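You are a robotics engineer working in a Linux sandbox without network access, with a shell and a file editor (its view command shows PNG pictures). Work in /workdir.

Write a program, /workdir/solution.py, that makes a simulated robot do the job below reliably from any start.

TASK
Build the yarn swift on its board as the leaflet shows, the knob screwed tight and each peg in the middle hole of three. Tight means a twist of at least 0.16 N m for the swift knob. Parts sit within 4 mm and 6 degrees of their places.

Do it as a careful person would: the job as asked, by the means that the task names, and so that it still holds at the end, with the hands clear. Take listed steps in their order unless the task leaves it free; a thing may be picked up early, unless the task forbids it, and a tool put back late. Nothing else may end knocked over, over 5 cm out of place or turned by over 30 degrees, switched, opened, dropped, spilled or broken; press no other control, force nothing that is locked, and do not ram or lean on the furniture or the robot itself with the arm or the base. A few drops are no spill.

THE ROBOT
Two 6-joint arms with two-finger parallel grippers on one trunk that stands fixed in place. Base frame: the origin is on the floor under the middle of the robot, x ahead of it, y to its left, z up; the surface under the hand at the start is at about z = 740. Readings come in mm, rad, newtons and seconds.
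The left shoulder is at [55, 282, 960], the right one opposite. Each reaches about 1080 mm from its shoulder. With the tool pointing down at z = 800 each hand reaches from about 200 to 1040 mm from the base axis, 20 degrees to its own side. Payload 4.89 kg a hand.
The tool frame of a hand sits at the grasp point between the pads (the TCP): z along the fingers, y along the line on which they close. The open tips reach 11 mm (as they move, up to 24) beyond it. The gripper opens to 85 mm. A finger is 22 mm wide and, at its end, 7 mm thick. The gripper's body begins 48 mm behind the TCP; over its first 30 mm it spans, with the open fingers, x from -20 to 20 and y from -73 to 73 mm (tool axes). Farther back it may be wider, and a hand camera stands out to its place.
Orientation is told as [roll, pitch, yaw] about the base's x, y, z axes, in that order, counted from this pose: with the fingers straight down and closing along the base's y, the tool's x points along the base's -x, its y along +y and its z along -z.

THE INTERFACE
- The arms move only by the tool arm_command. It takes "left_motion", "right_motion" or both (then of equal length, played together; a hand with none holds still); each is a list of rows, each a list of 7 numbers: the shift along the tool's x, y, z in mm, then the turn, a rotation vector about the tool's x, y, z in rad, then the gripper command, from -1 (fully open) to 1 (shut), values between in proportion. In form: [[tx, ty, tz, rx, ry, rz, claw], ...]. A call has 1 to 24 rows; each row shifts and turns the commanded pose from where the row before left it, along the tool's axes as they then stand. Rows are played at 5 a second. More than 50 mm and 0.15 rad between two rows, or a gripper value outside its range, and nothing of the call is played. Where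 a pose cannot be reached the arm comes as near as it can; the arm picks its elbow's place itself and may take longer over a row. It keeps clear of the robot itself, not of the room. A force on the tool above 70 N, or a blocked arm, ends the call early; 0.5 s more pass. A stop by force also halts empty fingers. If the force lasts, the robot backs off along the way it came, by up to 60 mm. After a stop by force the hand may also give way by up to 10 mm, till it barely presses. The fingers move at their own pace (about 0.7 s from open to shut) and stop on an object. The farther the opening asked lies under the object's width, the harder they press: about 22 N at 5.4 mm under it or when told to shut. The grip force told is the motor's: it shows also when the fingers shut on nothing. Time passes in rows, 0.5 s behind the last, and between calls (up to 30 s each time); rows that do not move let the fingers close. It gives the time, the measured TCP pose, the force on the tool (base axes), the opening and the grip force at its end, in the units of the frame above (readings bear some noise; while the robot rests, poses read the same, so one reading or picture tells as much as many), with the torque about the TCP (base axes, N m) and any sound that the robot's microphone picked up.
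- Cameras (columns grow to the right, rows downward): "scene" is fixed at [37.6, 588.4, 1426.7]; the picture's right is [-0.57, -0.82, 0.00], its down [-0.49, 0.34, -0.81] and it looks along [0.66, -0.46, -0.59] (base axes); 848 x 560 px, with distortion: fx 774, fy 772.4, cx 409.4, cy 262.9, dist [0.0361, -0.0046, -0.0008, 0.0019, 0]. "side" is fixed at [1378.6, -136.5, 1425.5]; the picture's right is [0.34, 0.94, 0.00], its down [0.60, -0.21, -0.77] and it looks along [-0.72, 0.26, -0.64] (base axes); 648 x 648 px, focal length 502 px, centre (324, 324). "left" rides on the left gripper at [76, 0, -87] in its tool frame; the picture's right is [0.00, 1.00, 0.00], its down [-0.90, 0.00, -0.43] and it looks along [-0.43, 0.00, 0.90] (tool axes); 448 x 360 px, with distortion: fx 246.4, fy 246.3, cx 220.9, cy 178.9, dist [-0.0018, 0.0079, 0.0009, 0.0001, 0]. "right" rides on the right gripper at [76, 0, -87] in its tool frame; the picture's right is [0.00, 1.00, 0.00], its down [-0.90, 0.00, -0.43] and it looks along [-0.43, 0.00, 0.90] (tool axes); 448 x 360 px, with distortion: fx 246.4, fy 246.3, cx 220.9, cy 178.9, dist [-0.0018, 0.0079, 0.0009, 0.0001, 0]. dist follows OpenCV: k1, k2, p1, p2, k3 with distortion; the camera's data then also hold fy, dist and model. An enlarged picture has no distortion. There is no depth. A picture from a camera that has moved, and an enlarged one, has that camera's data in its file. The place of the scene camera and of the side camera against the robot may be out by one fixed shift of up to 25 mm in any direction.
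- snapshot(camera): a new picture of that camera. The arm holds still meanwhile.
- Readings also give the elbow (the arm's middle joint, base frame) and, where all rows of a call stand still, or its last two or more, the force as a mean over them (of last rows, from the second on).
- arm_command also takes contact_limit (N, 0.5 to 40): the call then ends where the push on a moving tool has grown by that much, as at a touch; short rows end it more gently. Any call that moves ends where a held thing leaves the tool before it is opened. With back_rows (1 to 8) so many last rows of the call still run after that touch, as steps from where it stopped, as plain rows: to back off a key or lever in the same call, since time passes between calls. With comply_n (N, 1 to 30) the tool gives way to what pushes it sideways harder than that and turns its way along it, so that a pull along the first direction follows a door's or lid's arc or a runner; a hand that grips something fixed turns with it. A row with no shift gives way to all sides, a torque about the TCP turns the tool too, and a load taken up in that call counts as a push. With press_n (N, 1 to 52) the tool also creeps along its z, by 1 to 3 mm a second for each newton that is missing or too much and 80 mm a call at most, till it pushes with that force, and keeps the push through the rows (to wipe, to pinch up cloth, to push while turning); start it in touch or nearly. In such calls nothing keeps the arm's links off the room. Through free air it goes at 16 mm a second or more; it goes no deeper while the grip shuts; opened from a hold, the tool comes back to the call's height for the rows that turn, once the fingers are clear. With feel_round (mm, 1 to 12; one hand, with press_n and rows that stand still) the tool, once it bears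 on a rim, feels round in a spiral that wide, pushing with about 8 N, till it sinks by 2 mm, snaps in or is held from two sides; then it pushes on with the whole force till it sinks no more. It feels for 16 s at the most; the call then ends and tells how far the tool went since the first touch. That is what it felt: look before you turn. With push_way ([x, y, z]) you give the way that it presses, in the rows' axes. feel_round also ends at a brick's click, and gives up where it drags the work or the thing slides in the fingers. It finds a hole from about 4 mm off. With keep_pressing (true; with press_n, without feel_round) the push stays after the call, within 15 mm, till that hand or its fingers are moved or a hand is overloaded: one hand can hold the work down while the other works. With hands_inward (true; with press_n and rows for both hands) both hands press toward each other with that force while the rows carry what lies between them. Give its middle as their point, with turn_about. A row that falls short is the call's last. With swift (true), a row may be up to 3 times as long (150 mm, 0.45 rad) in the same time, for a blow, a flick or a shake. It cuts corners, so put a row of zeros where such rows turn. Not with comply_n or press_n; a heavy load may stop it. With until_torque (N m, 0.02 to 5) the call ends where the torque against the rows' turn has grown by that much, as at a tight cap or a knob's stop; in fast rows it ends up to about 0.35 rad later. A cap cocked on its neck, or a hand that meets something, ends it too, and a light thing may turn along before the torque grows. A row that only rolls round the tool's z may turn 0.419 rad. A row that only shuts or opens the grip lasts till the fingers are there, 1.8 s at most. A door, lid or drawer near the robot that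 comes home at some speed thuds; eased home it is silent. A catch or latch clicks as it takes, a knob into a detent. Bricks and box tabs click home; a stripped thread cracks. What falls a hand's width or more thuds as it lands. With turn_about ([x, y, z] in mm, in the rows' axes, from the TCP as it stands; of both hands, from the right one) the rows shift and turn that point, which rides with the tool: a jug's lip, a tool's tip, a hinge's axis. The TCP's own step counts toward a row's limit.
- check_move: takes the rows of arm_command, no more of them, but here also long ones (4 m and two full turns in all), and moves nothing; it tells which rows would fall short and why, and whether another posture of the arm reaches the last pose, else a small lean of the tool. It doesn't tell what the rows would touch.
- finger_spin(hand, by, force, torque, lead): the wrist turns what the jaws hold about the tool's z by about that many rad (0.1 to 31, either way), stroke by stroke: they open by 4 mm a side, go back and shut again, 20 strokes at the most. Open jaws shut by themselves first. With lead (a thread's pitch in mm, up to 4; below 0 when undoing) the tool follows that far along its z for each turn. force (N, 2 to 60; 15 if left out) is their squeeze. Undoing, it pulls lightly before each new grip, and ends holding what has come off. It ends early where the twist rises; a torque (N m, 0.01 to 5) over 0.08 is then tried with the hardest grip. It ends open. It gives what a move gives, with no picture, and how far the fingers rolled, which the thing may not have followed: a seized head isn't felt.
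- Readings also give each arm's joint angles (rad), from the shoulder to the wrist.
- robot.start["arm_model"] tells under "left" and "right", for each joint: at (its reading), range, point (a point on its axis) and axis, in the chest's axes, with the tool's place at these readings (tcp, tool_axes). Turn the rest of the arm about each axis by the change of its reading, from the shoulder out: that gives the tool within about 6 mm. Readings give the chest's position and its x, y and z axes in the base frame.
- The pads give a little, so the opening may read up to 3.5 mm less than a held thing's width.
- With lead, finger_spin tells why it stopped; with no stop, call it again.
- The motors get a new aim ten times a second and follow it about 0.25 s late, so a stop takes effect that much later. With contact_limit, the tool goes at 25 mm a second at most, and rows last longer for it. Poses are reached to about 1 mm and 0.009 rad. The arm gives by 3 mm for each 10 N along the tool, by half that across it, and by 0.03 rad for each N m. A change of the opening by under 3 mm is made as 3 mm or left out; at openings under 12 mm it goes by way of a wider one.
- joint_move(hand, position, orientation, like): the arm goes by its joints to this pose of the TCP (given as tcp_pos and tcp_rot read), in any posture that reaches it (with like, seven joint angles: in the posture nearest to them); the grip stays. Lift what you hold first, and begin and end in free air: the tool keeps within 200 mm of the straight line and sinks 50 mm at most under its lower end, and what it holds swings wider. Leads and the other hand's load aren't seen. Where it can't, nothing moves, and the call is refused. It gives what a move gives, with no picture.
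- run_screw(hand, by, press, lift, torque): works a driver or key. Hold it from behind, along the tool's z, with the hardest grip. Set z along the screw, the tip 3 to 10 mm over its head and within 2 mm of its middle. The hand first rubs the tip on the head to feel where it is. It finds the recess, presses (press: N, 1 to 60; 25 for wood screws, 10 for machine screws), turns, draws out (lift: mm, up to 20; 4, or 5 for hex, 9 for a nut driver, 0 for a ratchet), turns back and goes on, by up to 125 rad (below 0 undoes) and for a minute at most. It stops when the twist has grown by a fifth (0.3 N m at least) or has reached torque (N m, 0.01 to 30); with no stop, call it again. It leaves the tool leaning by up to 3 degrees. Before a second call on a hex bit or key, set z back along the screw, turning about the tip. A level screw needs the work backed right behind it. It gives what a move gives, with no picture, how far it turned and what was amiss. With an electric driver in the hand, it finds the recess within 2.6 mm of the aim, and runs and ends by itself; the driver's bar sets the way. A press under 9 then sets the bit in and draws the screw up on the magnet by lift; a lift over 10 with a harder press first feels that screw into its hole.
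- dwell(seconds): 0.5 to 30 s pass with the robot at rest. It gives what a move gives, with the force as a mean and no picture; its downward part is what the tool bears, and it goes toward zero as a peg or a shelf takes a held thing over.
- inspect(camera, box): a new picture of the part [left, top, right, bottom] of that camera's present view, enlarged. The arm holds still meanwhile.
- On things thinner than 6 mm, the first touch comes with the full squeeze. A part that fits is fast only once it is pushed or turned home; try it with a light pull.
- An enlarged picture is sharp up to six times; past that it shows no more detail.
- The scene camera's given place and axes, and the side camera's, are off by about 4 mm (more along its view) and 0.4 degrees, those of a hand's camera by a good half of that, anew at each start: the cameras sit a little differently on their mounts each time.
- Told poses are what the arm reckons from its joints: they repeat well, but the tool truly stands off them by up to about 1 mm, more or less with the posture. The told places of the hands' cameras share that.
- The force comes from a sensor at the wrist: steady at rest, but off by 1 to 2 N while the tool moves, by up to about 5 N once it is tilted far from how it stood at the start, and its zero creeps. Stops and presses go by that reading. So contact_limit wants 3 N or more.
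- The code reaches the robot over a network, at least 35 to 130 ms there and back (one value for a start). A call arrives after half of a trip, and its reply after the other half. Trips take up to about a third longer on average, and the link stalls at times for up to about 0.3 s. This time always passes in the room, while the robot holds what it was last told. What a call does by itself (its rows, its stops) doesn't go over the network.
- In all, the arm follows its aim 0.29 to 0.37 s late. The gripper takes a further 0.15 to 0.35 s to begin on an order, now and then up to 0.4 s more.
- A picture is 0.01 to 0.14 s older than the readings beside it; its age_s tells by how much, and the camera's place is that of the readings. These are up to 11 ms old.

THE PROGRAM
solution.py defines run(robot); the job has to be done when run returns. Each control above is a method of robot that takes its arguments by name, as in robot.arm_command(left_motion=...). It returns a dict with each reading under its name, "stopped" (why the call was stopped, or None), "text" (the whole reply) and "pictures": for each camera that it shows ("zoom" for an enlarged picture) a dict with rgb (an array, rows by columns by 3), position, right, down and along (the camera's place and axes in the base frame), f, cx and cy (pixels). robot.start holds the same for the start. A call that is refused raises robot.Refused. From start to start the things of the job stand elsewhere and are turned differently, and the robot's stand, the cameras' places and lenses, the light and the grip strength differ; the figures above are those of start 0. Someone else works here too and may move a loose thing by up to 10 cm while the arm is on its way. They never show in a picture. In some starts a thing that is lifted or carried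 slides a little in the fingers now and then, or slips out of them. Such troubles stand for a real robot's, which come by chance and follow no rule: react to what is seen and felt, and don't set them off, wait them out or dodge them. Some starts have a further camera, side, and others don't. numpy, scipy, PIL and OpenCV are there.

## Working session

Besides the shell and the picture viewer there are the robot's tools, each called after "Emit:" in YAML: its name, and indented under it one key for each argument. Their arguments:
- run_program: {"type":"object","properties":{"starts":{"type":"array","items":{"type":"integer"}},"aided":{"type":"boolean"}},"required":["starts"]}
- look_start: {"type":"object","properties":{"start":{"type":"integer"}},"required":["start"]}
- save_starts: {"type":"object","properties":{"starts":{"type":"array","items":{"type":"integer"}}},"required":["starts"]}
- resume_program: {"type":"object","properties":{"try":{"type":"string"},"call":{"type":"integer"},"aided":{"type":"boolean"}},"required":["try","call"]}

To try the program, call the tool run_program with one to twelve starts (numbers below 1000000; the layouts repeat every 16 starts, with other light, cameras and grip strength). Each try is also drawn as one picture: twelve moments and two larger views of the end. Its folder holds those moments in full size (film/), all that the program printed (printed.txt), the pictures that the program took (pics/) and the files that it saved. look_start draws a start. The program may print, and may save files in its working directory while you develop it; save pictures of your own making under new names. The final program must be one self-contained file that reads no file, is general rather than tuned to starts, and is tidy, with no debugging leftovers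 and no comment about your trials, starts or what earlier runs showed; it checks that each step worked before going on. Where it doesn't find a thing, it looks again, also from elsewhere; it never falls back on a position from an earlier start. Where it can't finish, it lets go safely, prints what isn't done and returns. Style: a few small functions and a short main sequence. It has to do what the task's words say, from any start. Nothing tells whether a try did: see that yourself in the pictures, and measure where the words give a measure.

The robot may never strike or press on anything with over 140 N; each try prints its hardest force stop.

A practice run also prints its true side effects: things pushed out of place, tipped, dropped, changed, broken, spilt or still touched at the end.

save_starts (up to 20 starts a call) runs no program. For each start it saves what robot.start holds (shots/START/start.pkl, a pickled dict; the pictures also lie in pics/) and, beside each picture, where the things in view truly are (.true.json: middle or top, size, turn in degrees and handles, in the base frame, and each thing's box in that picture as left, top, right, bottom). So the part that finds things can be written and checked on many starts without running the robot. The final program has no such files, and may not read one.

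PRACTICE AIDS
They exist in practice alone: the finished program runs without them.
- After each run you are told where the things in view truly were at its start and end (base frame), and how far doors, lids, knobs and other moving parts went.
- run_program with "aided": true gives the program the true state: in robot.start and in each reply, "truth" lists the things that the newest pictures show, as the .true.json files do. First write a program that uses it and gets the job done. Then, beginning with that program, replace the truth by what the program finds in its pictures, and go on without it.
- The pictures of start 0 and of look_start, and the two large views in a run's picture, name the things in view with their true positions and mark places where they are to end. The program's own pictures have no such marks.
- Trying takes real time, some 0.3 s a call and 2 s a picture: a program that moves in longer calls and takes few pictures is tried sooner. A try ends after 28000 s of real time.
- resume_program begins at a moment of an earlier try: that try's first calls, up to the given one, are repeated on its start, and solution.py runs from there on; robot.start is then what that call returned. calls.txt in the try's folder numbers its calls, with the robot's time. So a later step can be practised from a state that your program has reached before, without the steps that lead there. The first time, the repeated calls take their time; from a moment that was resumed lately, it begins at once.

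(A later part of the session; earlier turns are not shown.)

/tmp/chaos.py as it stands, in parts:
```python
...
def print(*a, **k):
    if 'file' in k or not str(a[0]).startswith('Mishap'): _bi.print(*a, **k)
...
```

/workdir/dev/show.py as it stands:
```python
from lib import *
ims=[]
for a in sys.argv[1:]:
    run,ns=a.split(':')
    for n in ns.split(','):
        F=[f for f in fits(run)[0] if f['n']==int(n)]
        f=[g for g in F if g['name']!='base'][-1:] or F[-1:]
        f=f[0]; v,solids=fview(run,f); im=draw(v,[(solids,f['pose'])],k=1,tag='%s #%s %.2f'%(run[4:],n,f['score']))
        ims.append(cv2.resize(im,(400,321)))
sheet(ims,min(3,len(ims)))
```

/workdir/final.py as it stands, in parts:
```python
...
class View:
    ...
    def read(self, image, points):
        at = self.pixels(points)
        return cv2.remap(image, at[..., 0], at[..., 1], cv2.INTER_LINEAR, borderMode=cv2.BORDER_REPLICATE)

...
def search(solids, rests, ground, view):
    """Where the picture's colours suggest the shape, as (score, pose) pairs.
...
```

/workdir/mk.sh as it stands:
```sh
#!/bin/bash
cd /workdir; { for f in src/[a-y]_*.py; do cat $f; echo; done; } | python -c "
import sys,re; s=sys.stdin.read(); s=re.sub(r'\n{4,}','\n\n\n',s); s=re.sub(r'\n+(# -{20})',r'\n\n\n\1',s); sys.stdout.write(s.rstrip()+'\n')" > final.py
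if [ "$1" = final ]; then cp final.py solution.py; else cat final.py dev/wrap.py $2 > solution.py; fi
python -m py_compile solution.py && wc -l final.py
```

```bash
cd /workdir; for r in runs/037_*; do echo -n "${r##*start}: "; grep -E "fit#[0-9]+ base" $r/log.txt | head -3 | awk '{printf "%s ", $4}'; echo; done; grep -E "fit#[1-6] " runs/037_start514/log.txt | cut -c1-150
```

```text
512: 0.73 0.83 0.99 
513: 0.67 0.80 0.97 
514: 0.56 0.68 0.78 
515: 0.76 0.84 0.97 
516: 0.71 0.79 1.00 
517: 0.70 0.81 0.98 
518: 0.68 0.79 0.98 
519: 0.69 0.77 0.99 
520: 0.74 0.77 0.99 
521: 0.75 0.82 0.99 
522: 0.72 0.79 0.98 
523: 0.77 0.86 0.99 
   0.0   fit#1 pads 0.99 [ 665.3  394.5 1070. ] tilt 179.9 hd -179.9 moved [-1.6  2.3 -1.4] 
   0.0   fit#1 pads 0.99 [ 665.3  394.5 1070. ] tilt 179.8 hd -179.9 moved [-0. -0.  0.] 
   0.0   fit#2 pads 1.00 [ 589.6 -207.5 1046.5] tilt 180.0 hd -180.0 moved [-1.   0.8 -4.7] 
   0.0   fit#2 pads 1.00 [ 589.6 -207.5 1046.5] tilt 180.0 hd -180.0 moved [ 0.  0. -0.] 
   8.3   fit#3 base 0.56 [904.7  59.2 752.1] tilt 0.1 hd 0.1 moved [-3.3  1.2  2.1] 
  23.0   fit#4 base 0.68 [905.1  60.3 750.4] tilt 0.1 hd -0.0 moved [-2.9 -1.7  0.4] 
  33.9   fit#5 base 0.78 [904.9  59.2 752.5] tilt 0.1 hd -0.1 moved [-0.2 -1.1  2.1] err [-0.1 -0.8  1. ] true tilt 0 yaw -90.0 pale [(-90.0, 0)]
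```

```bash
cd /workdir; export OMP_NUM_THREADS=1 OPENBLAS_NUM_THREADS=1; grep -B9 -A5 "twist 0.49" runs/037_start514/log.txt | cut -c1-200; for r in 517 521 523; do grep -B1 -E "dark 0\.[67]" runs/037_start$r/log.txt | grep -vE "moved \[.*\] err \[ *-?[0-9]{2,}" | tail -4 | cut -c1-170; done; grep -E "washer 0\.5" runs/037_start514/log.txt | cut -c1-170; grep -h twist runs/0{22,25,26,27,28,29,37}*/log.txt | awk '$3>0.2{print $3}' | sort | uniq -c | tr '\n' ' '
```

```text
 568.9    cmd l 2  [903.6, 57.0, 833.4] w 31.6 f [-0.7, 2.4, 12.1] mz 0.0 q4 0.43 q7 1.18  
 572.2    cmd l 17 {'until_torque': 0.1} [903.1, 60.7, 833.0] w 31.6 f [0.5, -0.6, 3.1] mz -0.15 q4 0.80 q7 -0.40 STOP stopped in row 12 (left hand): the torque grew by the amount asked; the commanded
 573.7    cmd l 4  [903.1, 60.7, 832.9] w 31.6 f [-2.3, 0.8, 15.3] mz -0.08 q4 0.81 q7 -0.40  
 574.8    cmd l 2  [903.2, 60.8, 832.9] w 31.6 f [-2.0, 0.0, 13.2] mz 0.12 q4 0.80 q7 -0.46  
 575.9    cmd l 2  [903.4, 61.0, 832.9] w 31.6 f [-2.7, 0.1, 13.4] mz 0.14 q4 0.79 q7 -0.53  
 577.0    cmd l 2  [903.6, 61.1, 832.9] w 31.6 f [-1.9, -0.4, 13.3] mz 0.18 q4 0.78 q7 -0.60  
 578.1    cmd l 2  [903.7, 61.4, 833.1] w 31.6 f [-2.7, 0.1, 13.7] mz 0.19 q4 0.76 q7 -0.68  
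 579.2    cmd l 2  [903.9, 61.5, 833.1] w 31.6 f [-3.1, 0.6, 13.5] mz 0.25 q4 0.75 q7 -0.75  
 580.3    cmd l 2  [904.5, 61.5, 833.1] w 31.6 f [-3.5, 0.0, 13.7] mz 0.49 q4 0.73 q7 -0.82  
 580.3   twist 0.49
 581.8    cmd l 4  [904.8, 61.7, 833.1] w 31.6 f [-1.0, -0.6, 4.0] mz 0.27 q4 0.72 q7 -0.82  
 581.8 > release left
 583.3    cmd l 2  [904.6, 62.0, 831.3] w 44.7 f [-0.3, 0.2, 0.6] mz -0.03 q4 0.72 q7 -0.83  
 584.6    cmd l 3  [898.1, 71.8, 874.8] w 44.7 f [-0.1, -0.4, 0.1] mz -0.05 q4 0.75 q7 -0.84  
 584.6   fit#64 knob 0.81 [906.1  58.8 818.5] tilt 0.8 hd -0.1 moved [ 1.7 -0.7 -0.3] err [ 0.1 -0.2 -0.5] true tilt 0 yaw -44.0
 136.4    cmd l 11  [675.3, 55.5, 823.8] w 41.2 f [0.6, 0.5, 0.0] mz 0.0 q4 1.45 q7 -1.23  
 136.4   fit#37 dark 0.64 [675.1   9.8 760.9] tilt 0.2 hd -90.0 moved [ 0.1  0.5 -0. ] err [ 0.1 -0.2 -0.1] true tilt 0 yaw -90.0
  86.2   fit#27 dark 0.61 [624.7 110.1 761.7] tilt 0.1 hd 90.0 moved [ 3.   0.5 -0. ] err [-0.3  0.1  0.7] true tilt 0 yaw -90.0
--
 193.5    cmd l 11  [624.7, 153.7, 825.0] w 41.3 f [0.4, -0.1, 0.1] mz 0.03 q4 1.76 q7 -1.35  
 193.5   fit#49 dark 0.64 [624.5 110.4 761.7] tilt 0.4 hd -90.0 moved [-0.   1.1 -0.2] err [-0.5  0.4  0.7] true tilt 0 yaw -90.0
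 116.2    cmd l 11  [574.6, 154.2, 824.6] w 41.2 f [0.5, -0.1, 0.3] mz 0.01 q4 1.90 q7 -1.33  
 116.2   fit#31 dark 0.73 [575.1 109.1 762. ] tilt 0.5 hd -90.0 moved [ 0.9  0.2 -0.1] err [ 0.1 -0.9  1. ] true tilt 0 yaw -90.0
--
 161.9   fit#44 dark 0.69 [574.4 108.  761.9] tilt 0.2 hd 90.0 moved [-0.4  0.3 -0.5] err [ 0.4 -2.   0.9] true tilt 0 yaw -90.0
 126.0   fit#31 washer 0.54 [907.3  59.  778.3] tilt 0.2 hd -20.4 moved [ 2.1 -0.8 -2.3] err [ 3.3 -1.  -3.7] true tilt 1 yaw 31.0
      2 0.23       4 0.24       1 0.25       7 0.26       8 0.27       7 0.28       2 0.29       4 0.30       3 0.31       1 0.49 
```

```bash
cd /workdir; python - <<'E'
import glob,re
for f in sorted(glob.glob('runs/0[23]*/log.txt')):
    if f[5:8]<'022': continue
    L=open(f).read().split('\n'); W=[i for i,l in enumerate(L) if '> wind' in l]
    if not W: continue
    out=[]
    for w in W[-2:]:
        s=[re.search(r'mz (\S+)',L[w-1]).group(1)+'|']
        for l in L[w+1:]:
            if ' cmd ' not in l: break
            s.append(re.search(r'mz (\S+)',l).group(1)+('*' if 'STOP' in l else ''))
        out.append(' '.join(s).replace('0.','.'))
    print(f[5:8],f.split('start')[1][:-8],' || '.join(out if len(out[0])>30 else out[1:]))
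E
grep -i -l -E "crack|strip" runs/*/log.txt runs/*/printed.txt | head
```

```text
022 100 -.01| .02 -.16* -.13 .17 .23 .28
022 101 .01| .05 -.14* -.07 .21 .25 .31
022 104 -.04| .01 -.15* -.15 .18 .21 .27
022 105 -.01| .01 -.17* -.15 .17 .23 .26
022 106 .01| .03 -.17* -.09 .21 .25 .3
022 107 -.02| .0 -.01 -.15* -.03 .15 .21 .27
022 108 -.01| .02 -.15* -.12 .12 .19 .19 .26 .28
022 110 -.01| .05 -.16* -.14 .2 .24 .28
022 111 -.01| .02 -.17* -.14 .18 .24 .27
022 96 -.02| .04 -.2* -.18 .2 .26 .3
022 98 -.01| .04 -.2* -.11 .2 .22 .28
022 99 -.02| .02 -.2* -.2 .19 .23 .27
025 10 -.05| .01 -.19* -.17 .19 .24
025 13 -.02| .05 -.2* -.18 .19 .26 .28
025 15 -.03| .01 -.19* -.18 .19 .23 .23
025 3 -.03| .02 -.2* -.19 .2 .24
025 4 .01| .04 -.22* -.18 .24 .29
025 6 -.05| .03 -.17* -.17 .21 .25
026 12 .01| .03 -.2* -.18 .2 .25 .27
026 13 .01| .03 -.17* -.15 .15 .24 .26
026 5 -.03| .03 -.18* -.16 .23 .23
026 7 -.01| .02 -.14* -.06 .15 .21 .22 .28
026 9 .0| .03 -.17* -.09 .2 .25 .26
028 1 .0| .03 -.15* -.13 .19 .23 .27
028 10 -.03| .03 -.18* -.15 .17 .23 .27
028 13 .01| .05 -.22* -.19 .24 .31
028 7 .03| .02 -.19* -.11 .19 .22 .27 .26
037 512 .01| .04 -.15* -.08 .19 .24 .26
037 513 .01| .02 -.17* -.16 .18 .25 .26
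037 514 .02| .0 -.15* -.08 .12 .14 .18 .19 .25 .49
037 515 -.01| .04 -.17* -.17 .19 .23 .3
037 516 .01| .03 -.17* -.15 .18 .24 .3
037 517 -.03| .01 -.21* -.16 .2 .24
037 518 -.02| .05 -.14* -.14 .19 .24 .28
037 519 -.01| .03 -.17* -.15 .18 .14 .22 .29
037 520 .0| -.01 -.12* -.11 .17 .23 .27
037 521 .01| .05 -.18* -.11 .22 .26 .31
037 522 -.01| .02 -.17* -.09 .2 .21 .28 .26
037 523 .0| .03 -.18* -.13 .19 .23 .24
```

```bash
cd /workdir/dev; export OMP_NUM_THREADS=1 OPENBLAS_NUM_THREADS=1; python show.py 037_start517:37 037_start521:27,49 037_start523:31 037_start514:31,3
```

```text
(no output)
```

View /workdir/v/m.png

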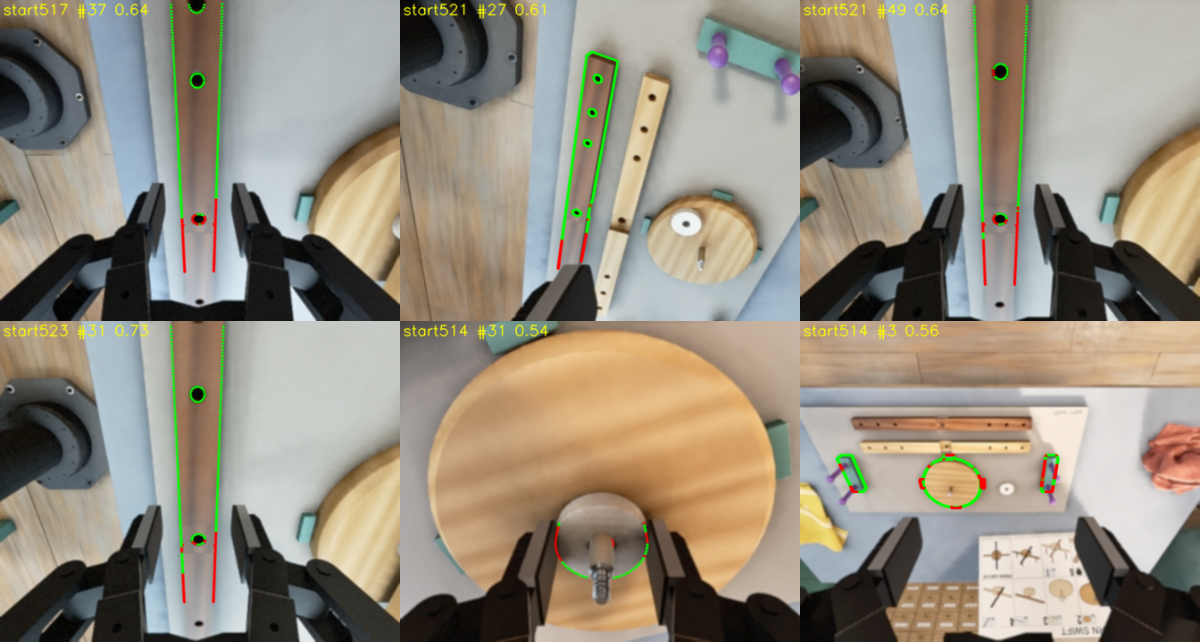

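```bash
cd /workdir; ./mk.sh final; cmp final.py solution.py && echo same; awk 'length>120' solution.py | wc -l; grep -nE "open\(|pickle|truth|TODO|debug|start [0-9]" solution.py; grep -n "print(" solution.py; python - <<'E'
import ast,re
s=open('solution.py').read(); t=ast.parse(s)
names=[n.name for n in ast.walk(t) if isinstance(n,(ast.FunctionDef,ast.ClassDef))]+[x.id for n in t.body if isinstance(n,ast.Assign) for x in ast.walk(n.targets[0]) if isinstance(x,ast.Name)]
print([n for n in names if len(re.findall(r'\b'+n+r'\b',s))<2])
print(max((n.end_lineno-n.lineno+1,n.name) for n in ast.walk(t) if isinstance(n,ast.FunctionDef)))
E
cp solution.py dev/keep/solution_038.py
```

```text
1329 final.py
same
0
1313:            print(f'Mishap: {trouble}.')
1325:        print('The yarn swift is built.')
1327:        print('Not done:', ', '.join(kind.name for kind in bench.empty_seats()) or 'squaring the cross')
[]
(29, 'search')
```

Emit:
run_program:
  starts: [7004,7005,7006,7007,7008,7009,7010,7011,7012,7013,7014,7025]

```text
start 7004: the program ran to its end; ended at 547 s after 265 calls; force stops 0; side effects: none; picture: runs/038_start7004/film.png
truly, at the start (base frame, mm): bearing washer middle [764.0, 91.0, 757.0], turned 161.0 degrees; pale swift arm middle [635.0, -40.0, 761.0], turned -90.0 degrees; dark swift arm middle [575.0, -40.0, 761.0], turned -90.0 degrees; swift peg middle [685.0, 230.0, 797.0], turned -90.0 degrees; swift peg middle [755.0, 230.0, 797.0], turned -90.0 degrees; swift peg middle [685.0, -310.0, 797.0], turned -90.0 degrees; swift peg middle [755.0, -310.0, 797.0], turned -90.0 degrees; swift knob middle [833.0, -304.0, 768.0], turned 77.0 degrees; swift base middle [755.0, -40.0, 783.0], turned -90.0 degrees; swift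 board middle [705.0, -40.0, 755.0], turned -90.0 degrees; yellow tea towel middle [913.0, -542.0, 748.0], its own corners [[761.0, -497.0, 741.0], [763.0, -628.0, 741.0], [808.0, -587.0, 745.0], [974.0, -434.0, 741.0]], 35% lying open
truly, at the end (base frame, mm): bearing washer middle [756.0, -40.0, 779.0], turned 96.0 degrees; pale swift arm middle [756.0, -40.0, 793.0], turned -90.0 degrees; dark swift arm middle [756.0, -40.0, 793.0], turned 180.0 degrees; swift peg middle [606.0, -40.0, 829.0], turned -89.0 degrees; swift peg middle [755.0, 110.0, 829.0], turned -98.0 degrees; swift peg middle [906.0, -41.0, 829.0], turned -70.0 degrees; swift peg middle [756.0, -190.0, 829.0], turned -74.0 degrees; swift knob middle [756.0, -40.0, 819.0], turned 104.0 degrees; orange t-shirt middle [681.0, 578.0, 772.0], its own corners (two of the hem, then the upper outer ends) [[686.0, 499.0, 741.0], [677.0, 571.0, 741.0], [779.0, 627.0, 741.0], [604.0, 523.0, 741.0]], the middle of its top edge [703.0, 662.0, 745.0], 20% lying open
The yarn swift is built.

start 7005: the program ran to its end; ended at 587 s after 297 calls; force stops 0; side effects: none; picture: runs/038_start7005/film.png
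truly, at the start (base frame, mm): bearing washer middle [724.0, 94.0, 757.0], turned -38.0 degrees; pale swift arm middle [585.0, -40.0, 761.0], turned -90.0 degrees; dark swift arm middle [525.0, -40.0, 761.0], turned -90.0 degrees; swift peg middle [635.0, 230.0, 797.0], turned -90.0 degrees; swift peg middle [705.0, 230.0, 797.0], turned -90.0 degrees; swift peg middle [635.0, -310.0, 797.0], turned -90.0 degrees; swift peg middle [705.0, -310.0, 797.0], turned -90.0 degrees; swift knob middle [807.0, -180.0, 768.0], turned -34.0 degrees; swift board middle [655.0, -40.0, 755.0], turned -90.0 degrees; swift base middle [705.0, -40.0, 783.0], turned -90.0 degrees; orange t-shirt middle [631.0, 578.0, 772.0], its own corners (two of the hem, then the upper outer ends) [[636.0, 499.0, 741.0], [627.0, 571.0, 741.0], [729.0, 627.0, 741.0], [554.0, 523.0, 741.0]], the middle of its top edge [653.0, 662.0, 745.0], 20% lying open
truly, at the end (base frame, mm): bearing washer middle [707.0, -40.0, 779.0], turned -83.0 degrees; pale swift arm middle [707.0, -40.0, 793.0], turned -91.0 degrees; dark swift arm middle [707.0, -40.0, 793.0], turned 179.0 degrees; swift peg middle [709.0, 110.0, 829.0], turned -100.0 degrees; swift peg middle [556.0, -37.0, 829.0], turned -109.0 degrees; swift peg middle [704.0, -190.0, 829.0], turned -137.0 degrees; swift peg middle [857.0, -42.0, 829.0], turned -68.0 degrees; swift knob middle [707.0, -40.0, 819.0], turned -11.0 degrees; orange t-shirt middle [631.0, 578.0, 772.0], its own corners (two of the hem, then the upper outer ends) [[636.0, 499.0, 741.0], [627.0, 571.0, 741.0], [729.0, 627.0, 741.0], [554.0, 523.0, 741.0]], the middle of its top edge [653.0, 662.0, 745.0], 20% lying open
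Mishap: the knob is not where it should be.
The yarn swift is built.

start 7006: the program ran to its end; ended at 640 s after 336 calls; force stops 0; side effects: none; picture: runs/038_start7006/film.png
truly, at the start (base frame, mm): bearing washer middle [798.0, 109.0, 757.0], turned -46.0 degrees; pale swift arm middle [685.0, -40.0, 761.0], turned -90.0 degrees; dark swift arm middle [625.0, -40.0, 761.0], turned -90.0 degrees; swift peg middle [735.0, 230.0, 797.0], turned -90.0 degrees; swift peg middle [805.0, 230.0, 797.0], turned -90.0 degrees; swift peg middle [735.0, -310.0, 797.0], turned -90.0 degrees; swift peg middle [805.0, -310.0, 797.0], turned -90.0 degrees; swift knob middle [970.0, -177.0, 754.0], turned 63.0 degrees; orange t-shirt middle [731.0, 578.0, 772.0], its own corners (two of the hem, then the upper outer ends) [[736.0, 499.0, 741.0], [727.0, 571.0, 741.0], [829.0, 627.0, 741.0], [654.0, 523.0, 741.0]], the middle of its top edge [753.0, 662.0, 745.0], 20% lying open; swift board middle [755.0, -40.0, 755.0], turned -90.0 degrees; swift base middle [805.0, -40.0, 783.0], turned -90.0 degrees; leaflet middle [1055.0, 298.0, 873.0], turned -86.0 degrees
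truly, at the end (base frame, mm): bearing washer middle [805.0, -40.0, 779.0], turned -73.0 degrees; pale swift arm middle [805.0, -41.0, 793.0], turned -90.0 degrees; dark swift arm middle [805.0, -41.0, 793.0], turned -180.0 degrees; swift peg middle [806.0, 109.0, 829.0], turned -102.0 degrees; swift peg middle [655.0, -42.0, 829.0], turned -111.0 degrees; swift peg middle [955.0, -40.0, 829.0], turned -90.0 degrees; swift peg middle [805.0, -191.0, 829.0], turned -76.0 degrees; swift knob middle [805.0, -41.0, 819.0], turned 64.0 degrees
The yarn swift is built.

start 7007: the program ran to its end; ended at 607 s after 295 calls; force stops 0; side effects: none; picture: runs/038_start7007/film.png
truly, at the start (base frame, mm): bearing washer middle [873.0, 259.0, 757.0], turned -41.0 degrees; pale swift arm middle [735.0, 60.0, 761.0], turned -90.0 degrees; dark swift arm middle [675.0, 60.0, 761.0], turned -90.0 degrees; swift peg middle [785.0, 330.0, 797.0], turned -90.0 degrees; swift peg middle [855.0, 330.0, 797.0], turned -90.0 degrees; swift peg middle [785.0, -210.0, 797.0], turned -90.0 degrees; swift peg middle [855.0, -210.0, 797.0], turned -90.0 degrees; swift knob middle [960.0, -103.0, 768.0], turned 47.0 degrees; swift board middle [805.0, 60.0, 755.0], turned -90.0 degrees; swift base middle [855.0, 60.0, 783.0], turned -90.0 degrees
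truly, at the end (base frame, mm): bearing washer middle [854.0, 59.0, 779.0], turned -107.0 degrees; pale swift arm middle [855.0, 59.0, 793.0], turned -91.0 degrees; dark swift arm middle [855.0, 60.0, 793.0], turned 0.0 degrees; swift peg middle [1004.0, 60.0, 829.0], turned -104.0 degrees; swift peg middle [856.0, 210.0, 829.0], turned -105.0 degrees; swift peg middle [853.0, -91.0, 829.0], turned -82.0 degrees; swift peg middle [705.0, 60.0, 829.0], turned -71.0 degrees; swift knob middle [855.0, 59.0, 819.0], turned 65.0 degrees
The yarn swift is built.

start 7008: the program ran to its end; ended at 637 s after 317 calls; force stops 0; side effects: none; picture: runs/038_start7008/film.png
truly, at the start (base frame, mm): bearing washer middle [720.0, 219.0, 757.0], turned -146.0 degrees; pale swift arm middle [635.0, 10.0, 761.0], turned -90.0 degrees; dark swift arm middle [549.0, 54.0, 761.0], turned -94.0 degrees; swift peg middle [685.0, 280.0, 797.0], turned -90.0 degrees; swift peg middle [755.0, 280.0, 797.0], turned -90.0 degrees; swift peg middle [685.0, -260.0, 797.0], turned -90.0 degrees; swift peg middle [755.0, -260.0, 797.0], turned -90.0 degrees; swift knob middle [944.0, -202.0, 755.0], turned 121.0 degrees; swift base middle [755.0, 10.0, 783.0], turned -90.0 degrees; swift board middle [705.0, 10.0, 755.0], turned -90.0 degrees; orange t-shirt middle [681.0, 628.0, 772.0], its own corners (two of the hem, then the upper outer ends) [[686.0, 549.0, 741.0], [677.0, 621.0, 741.0], [779.0, 677.0, 741.0], [604.0, 573.0, 741.0]], the middle of its top edge [703.0, 712.0, 745.0], 20% lying open
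truly, at the end (base frame, mm): bearing washer middle [757.0, 8.0, 779.0], turned -99.0 degrees; pale swift arm middle [757.0, 8.0, 793.0], turned -90.0 degrees; dark swift arm middle [757.0, 8.0, 793.0], turned 0.0 degrees; swift peg middle [907.0, 9.0, 829.0], turned -99.0 degrees; swift peg middle [756.0, 158.0, 829.0], turned -96.0 degrees; swift peg middle [757.0, -142.0, 829.0], turned -86.0 degrees; swift peg middle [607.0, 7.0, 829.0], turned -48.0 degrees; swift knob middle [757.0, 8.0, 819.0], turned -180.0 degrees
The yarn swift is built.

start 7009: the program ran to its end; ended at 700 s after 363 calls; force stops 0; side effects: none; picture: runs/038_start7009/film.png
truly, at the start (base frame, mm): bearing washer middle [856.0, 93.0, 757.0], turned -56.0 degrees; pale swift arm middle [685.0, -40.0, 761.0], turned -90.0 degrees; dark swift arm middle [585.0, -60.0, 760.0], turned 95.0 degrees; swift peg middle [735.0, 230.0, 797.0], turned -90.0 degrees; swift peg middle [805.0, 230.0, 797.0], turned -90.0 degrees; swift peg middle [735.0, -310.0, 797.0], turned -90.0 degrees; swift peg middle [805.0, -310.0, 797.0], turned -90.0 degrees; swift knob middle [894.0, -345.0, 768.0], turned -118.0 degrees; swift board middle [755.0, -40.0, 755.0], turned -90.0 degrees; swift base middle [805.0, -40.0, 783.0], turned -90.0 degrees
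truly, at the end (base frame, mm): bearing washer middle [806.0, -39.0, 779.0], turned -111.0 degrees; pale swift arm middle [806.0, -39.0, 793.0], turned -90.0 degrees; dark swift arm middle [806.0, -40.0, 793.0], turned 0.0 degrees; swift peg middle [806.0, 111.0, 829.0], turned -100.0 degrees; swift peg middle [656.0, -39.0, 829.0], turned -116.0 degrees; swift peg middle [956.0, -41.0, 829.0], turned -77.0 degrees; swift peg middle [805.0, -190.0, 829.0], turned -73.0 degrees; swift knob middle [806.0, -39.0, 819.0], turned -87.0 degrees
Mishap: the jaws missed the washer.
Mishap: the dark arm is not held squarely.
The yarn swift is built.

start 7010: the program ran to its end; ended at 798 s after 445 calls; force stops 0; side effects: none; picture: runs/038_start7010/film.png
truly, at the start (base frame, mm): bearing washer middle [921.0, 215.0, 757.0], turned 41.0 degrees; pale swift arm middle [785.0, 60.0, 761.0], turned -90.0 degrees; dark swift arm middle [725.0, 60.0, 761.0], turned -90.0 degrees; swift peg middle [835.0, 330.0, 797.0], turned -90.0 degrees; swift peg middle [905.0, 330.0, 797.0], turned -90.0 degrees; swift peg middle [835.0, -210.0, 797.0], turned -90.0 degrees; swift peg middle [905.0, -210.0, 797.0], turned -90.0 degrees; swift knob middle [1086.0, -133.0, 756.0], turned 102.0 degrees
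truly, at the end (base frame, mm): bearing washer middle [905.0, 61.0, 779.0], turned 17.0 degrees; pale swift arm middle [905.0, 60.0, 793.0], turned -90.0 degrees; dark swift arm middle [905.0, 60.0, 793.0], turned 0.0 degrees; swift peg middle [1055.0, 61.0, 829.0], turned -106.0 degrees; swift peg middle [906.0, 210.0, 829.0], turned -100.0 degrees; swift peg middle [904.0, -90.0, 829.0], turned -85.0 degrees; swift peg middle [755.0, 60.0, 829.0], turned -74.0 degrees; swift knob middle [906.0, 60.0, 819.0], turned 24.0 degrees
The yarn swift is built.

start 7011: the program ran to its end; ended at 569 s after 286 calls; force stops 0; side effects: none; picture: runs/038_start7011/film.png
truly, at the start (base frame, mm): bearing washer middle [735.0, 324.0, 757.0], turned -76.0 degrees; pale swift arm middle [635.0, 110.0, 761.0], turned -90.0 degrees; dark swift arm middle [575.0, 110.0, 761.0], turned -90.0 degrees; swift peg middle [685.0, 380.0, 797.0], turned -90.0 degrees; swift peg middle [755.0, 380.0, 797.0], turned -90.0 degrees; swift peg middle [685.0, -160.0, 797.0], turned -90.0 degrees; swift peg middle [755.0, -160.0, 797.0], turned -90.0 degrees; swift knob middle [830.0, -69.0, 768.0], turned 38.0 degrees; swift board middle [705.0, 110.0, 755.0], turned -90.0 degrees; swift base middle [755.0, 110.0, 783.0], turned -90.0 degrees
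truly, at the end (base frame, mm): bearing washer middle [754.0, 110.0, 779.0], turned -25.0 degrees; pale swift arm middle [754.0, 110.0, 793.0], turned -90.0 degrees; dark swift arm middle [754.0, 109.0, 793.0], turned 0.0 degrees; swift peg middle [904.0, 110.0, 829.0], turned -104.0 degrees; swift peg middle [754.0, 260.0, 829.0], turned -101.0 degrees; swift peg middle [753.0, -41.0, 829.0], turned -83.0 degrees; swift peg middle [604.0, 109.0, 829.0], turned -63.0 degrees; swift knob middle [754.0, 110.0, 819.0], turned 49.0 degrees
The yarn swift is built.

start 7012: the program ran to its end; ended at 582 s after 283 calls; force stops 0; side effects: none; picture: runs/038_start7012/film.png
truly, at the start (base frame, mm): bearing washer middle [909.0, 325.0, 757.0], turned -80.0 degrees; pale swift arm middle [735.0, 110.0, 761.0], turned -90.0 degrees; dark swift arm middle [675.0, 110.0, 761.0], turned -90.0 degrees; swift peg middle [785.0, 380.0, 797.0], turned -90.0 degrees; swift peg middle [855.0, 380.0, 797.0], turned -90.0 degrees; swift peg middle [785.0, -160.0, 797.0], turned -90.0 degrees; swift peg middle [855.0, -160.0, 797.0], turned -90.0 degrees; swift knob middle [920.0, -40.0, 768.0], turned -90.0 degrees; swift board middle [805.0, 110.0, 755.0], turned -90.0 degrees
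truly, at the end (base frame, mm): bearing washer middle [855.0, 111.0, 779.0], turned -103.0 degrees; pale swift arm middle [855.0, 111.0, 793.0], turned -91.0 degrees; dark swift arm middle [855.0, 111.0, 793.0], turned 0.0 degrees; swift peg middle [1006.0, 110.0, 829.0], turned -108.0 degrees; swift peg middle [857.0, 261.0, 829.0], turned -113.0 degrees; swift peg middle [853.0, -39.0, 829.0], turned -88.0 degrees; swift peg middle [705.0, 111.0, 829.0], turned -72.0 degrees; swift knob middle [855.0, 111.0, 819.0], turned -63.0 degrees
The yarn swift is built.

start 7013: the program ran to its end; ended at 636 s after 314 calls; force stops 0; side effects: none; picture: runs/038_start7013/film.png
truly, at the start (base frame, mm): bearing washer middle [796.0, 209.0, 757.0], turned 101.0 degrees; pale swift arm middle [735.0, 10.0, 761.0], turned -90.0 degrees; dark swift arm middle [675.0, 10.0, 761.0], turned -90.0 degrees; swift peg middle [785.0, 280.0, 797.0], turned -90.0 degrees; swift peg middle [855.0, 280.0, 797.0], turned -90.0 degrees; swift peg middle [785.0, -260.0, 797.0], turned -90.0 degrees; swift peg middle [855.0, -260.0, 797.0], turned -90.0 degrees; swift knob middle [957.0, -269.0, 768.0], turned 87.0 degrees; swift board middle [805.0, 10.0, 755.0], turned -90.0 degrees
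truly, at the end (base frame, mm): bearing washer middle [854.0, 8.0, 779.0], turned 39.0 degrees; pale swift arm middle [854.0, 8.0, 793.0], turned -90.0 degrees; dark swift arm middle [854.0, 8.0, 793.0], turned 0.0 degrees; swift peg middle [1004.0, 9.0, 829.0], turned -104.0 degrees; swift peg middle [855.0, 158.0, 829.0], turned -93.0 degrees; swift peg middle [854.0, -142.0, 829.0], turned -81.0 degrees; swift peg middle [704.0, 7.0, 829.0], turned -64.0 degrees; swift knob middle [854.0, 8.0, 819.0], turned 112.0 degrees
The yarn swift is built.

start 7014: the program ran to its end; ended at 520 s after 264 calls; force stops 0; side effects: none; picture: runs/038_start7014/film.png
truly, at the start (base frame, mm): bearing washer middle [864.0, 110.0, 757.0], turned 103.0 degrees; pale swift arm middle [735.0, -90.0, 761.0], turned -90.0 degrees; dark swift arm middle [646.0, -115.0, 761.0], turned 95.0 degrees; swift peg middle [785.0, 180.0, 797.0], turned -90.0 degrees; swift peg middle [855.0, 180.0, 797.0], turned -90.0 degrees; swift peg middle [785.0, -360.0, 797.0], turned -90.0 degrees; swift peg middle [855.0, -360.0, 797.0], turned -90.0 degrees; swift knob middle [948.0, -308.0, 768.0], turned 29.0 degrees
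truly, at the end (base frame, mm): bearing washer middle [856.0, -89.0, 779.0], turned 45.0 degrees; pale swift arm middle [856.0, -90.0, 793.0], turned -90.0 degrees; dark swift arm middle [856.0, -90.0, 793.0], turned 0.0 degrees; swift peg middle [856.0, 60.0, 829.0], turned -98.0 degrees; swift peg middle [705.0, -90.0, 829.0], turned -112.0 degrees; swift peg middle [1006.0, -89.0, 829.0], turned -74.0 degrees; swift peg middle [856.0, -240.0, 829.0], turned -81.0 degrees; swift knob middle [856.0, -90.0, 819.0], turned 55.0 degrees
The yarn swift is built.

start 7025: the program ran to its end; ended at 782 s after 401 calls; force stops 0; side effects: none; picture: runs/038_start7025/film.png
truly, at the start (base frame, mm): bearing washer middle [856.0, 93.0, 757.0], turned -56.0 degrees; pale swift arm middle [685.0, -40.0, 761.0], turned -90.0 degrees; dark swift arm middle [585.0, -60.0, 760.0], turned 95.0 degrees; swift peg middle [735.0, 230.0, 797.0], turned -90.0 degrees; swift peg middle [805.0, 230.0, 797.0], turned -90.0 degrees; swift peg middle [735.0, -310.0, 797.0], turned -90.0 degrees; swift peg middle [805.0, -310.0, 797.0], turned -90.0 degrees; swift knob middle [894.0, -345.0, 768.0], turned -118.0 degrees; swift board middle [755.0, -40.0, 755.0], turned -90.0 degrees; swift base middle [805.0, -40.0, 783.0], turned -90.0 degrees; orange t-shirt middle [731.0, 578.0, 772.0], its own corners (two of the hem, then the upper outer ends) [[736.0, 499.0, 741.0], [727.0, 571.0, 741.0], [829.0, 627.0, 741.0], [654.0, 523.0, 741.0]], the middle of its top edge [753.0, 662.0, 745.0], 20% lying open
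truly, at the end (base frame, mm): bearing washer middle [806.0, -39.0, 779.0], turned -24.0 degrees; pale swift arm middle [806.0, -40.0, 793.0], turned -90.0 degrees; dark swift arm middle [805.0, -40.0, 793.0], turned 0.0 degrees; swift peg middle [807.0, 110.0, 829.0], turned -103.0 degrees; swift peg middle [655.0, -40.0, 829.0], turned -115.0 degrees; swift peg middle [956.0, -40.0, 829.0], turned -72.0 degrees; swift peg middle [805.0, -190.0, 829.0], turned -75.0 degrees; swift knob middle [806.0, -40.0, 819.0], turned -86.0 degrees
Mishap: the board is not seen.
Mishap: the dark arm is not held squarely.
Mishap: the knob is not where it should be.
The yarn swift is built.
```

```bash
cd /workdir && cmp final.py solution.py && cmp dev/keep/solution_038.py solution.py && echo same && wc -l solution.py && ls runs | tail -14 && ls runs/038_start7009
```

```text
same
1329 solution.py
037_start522
037_start523
038_start7004
038_start7005
038_start7006
038_start7007
038_start7008
038_start7009
038_start7010
038_start7011
038_start7012
038_start7013
038_start7014
038_start7025
calls.txt
film
film.png
pics
printed.txt
solution.py
```

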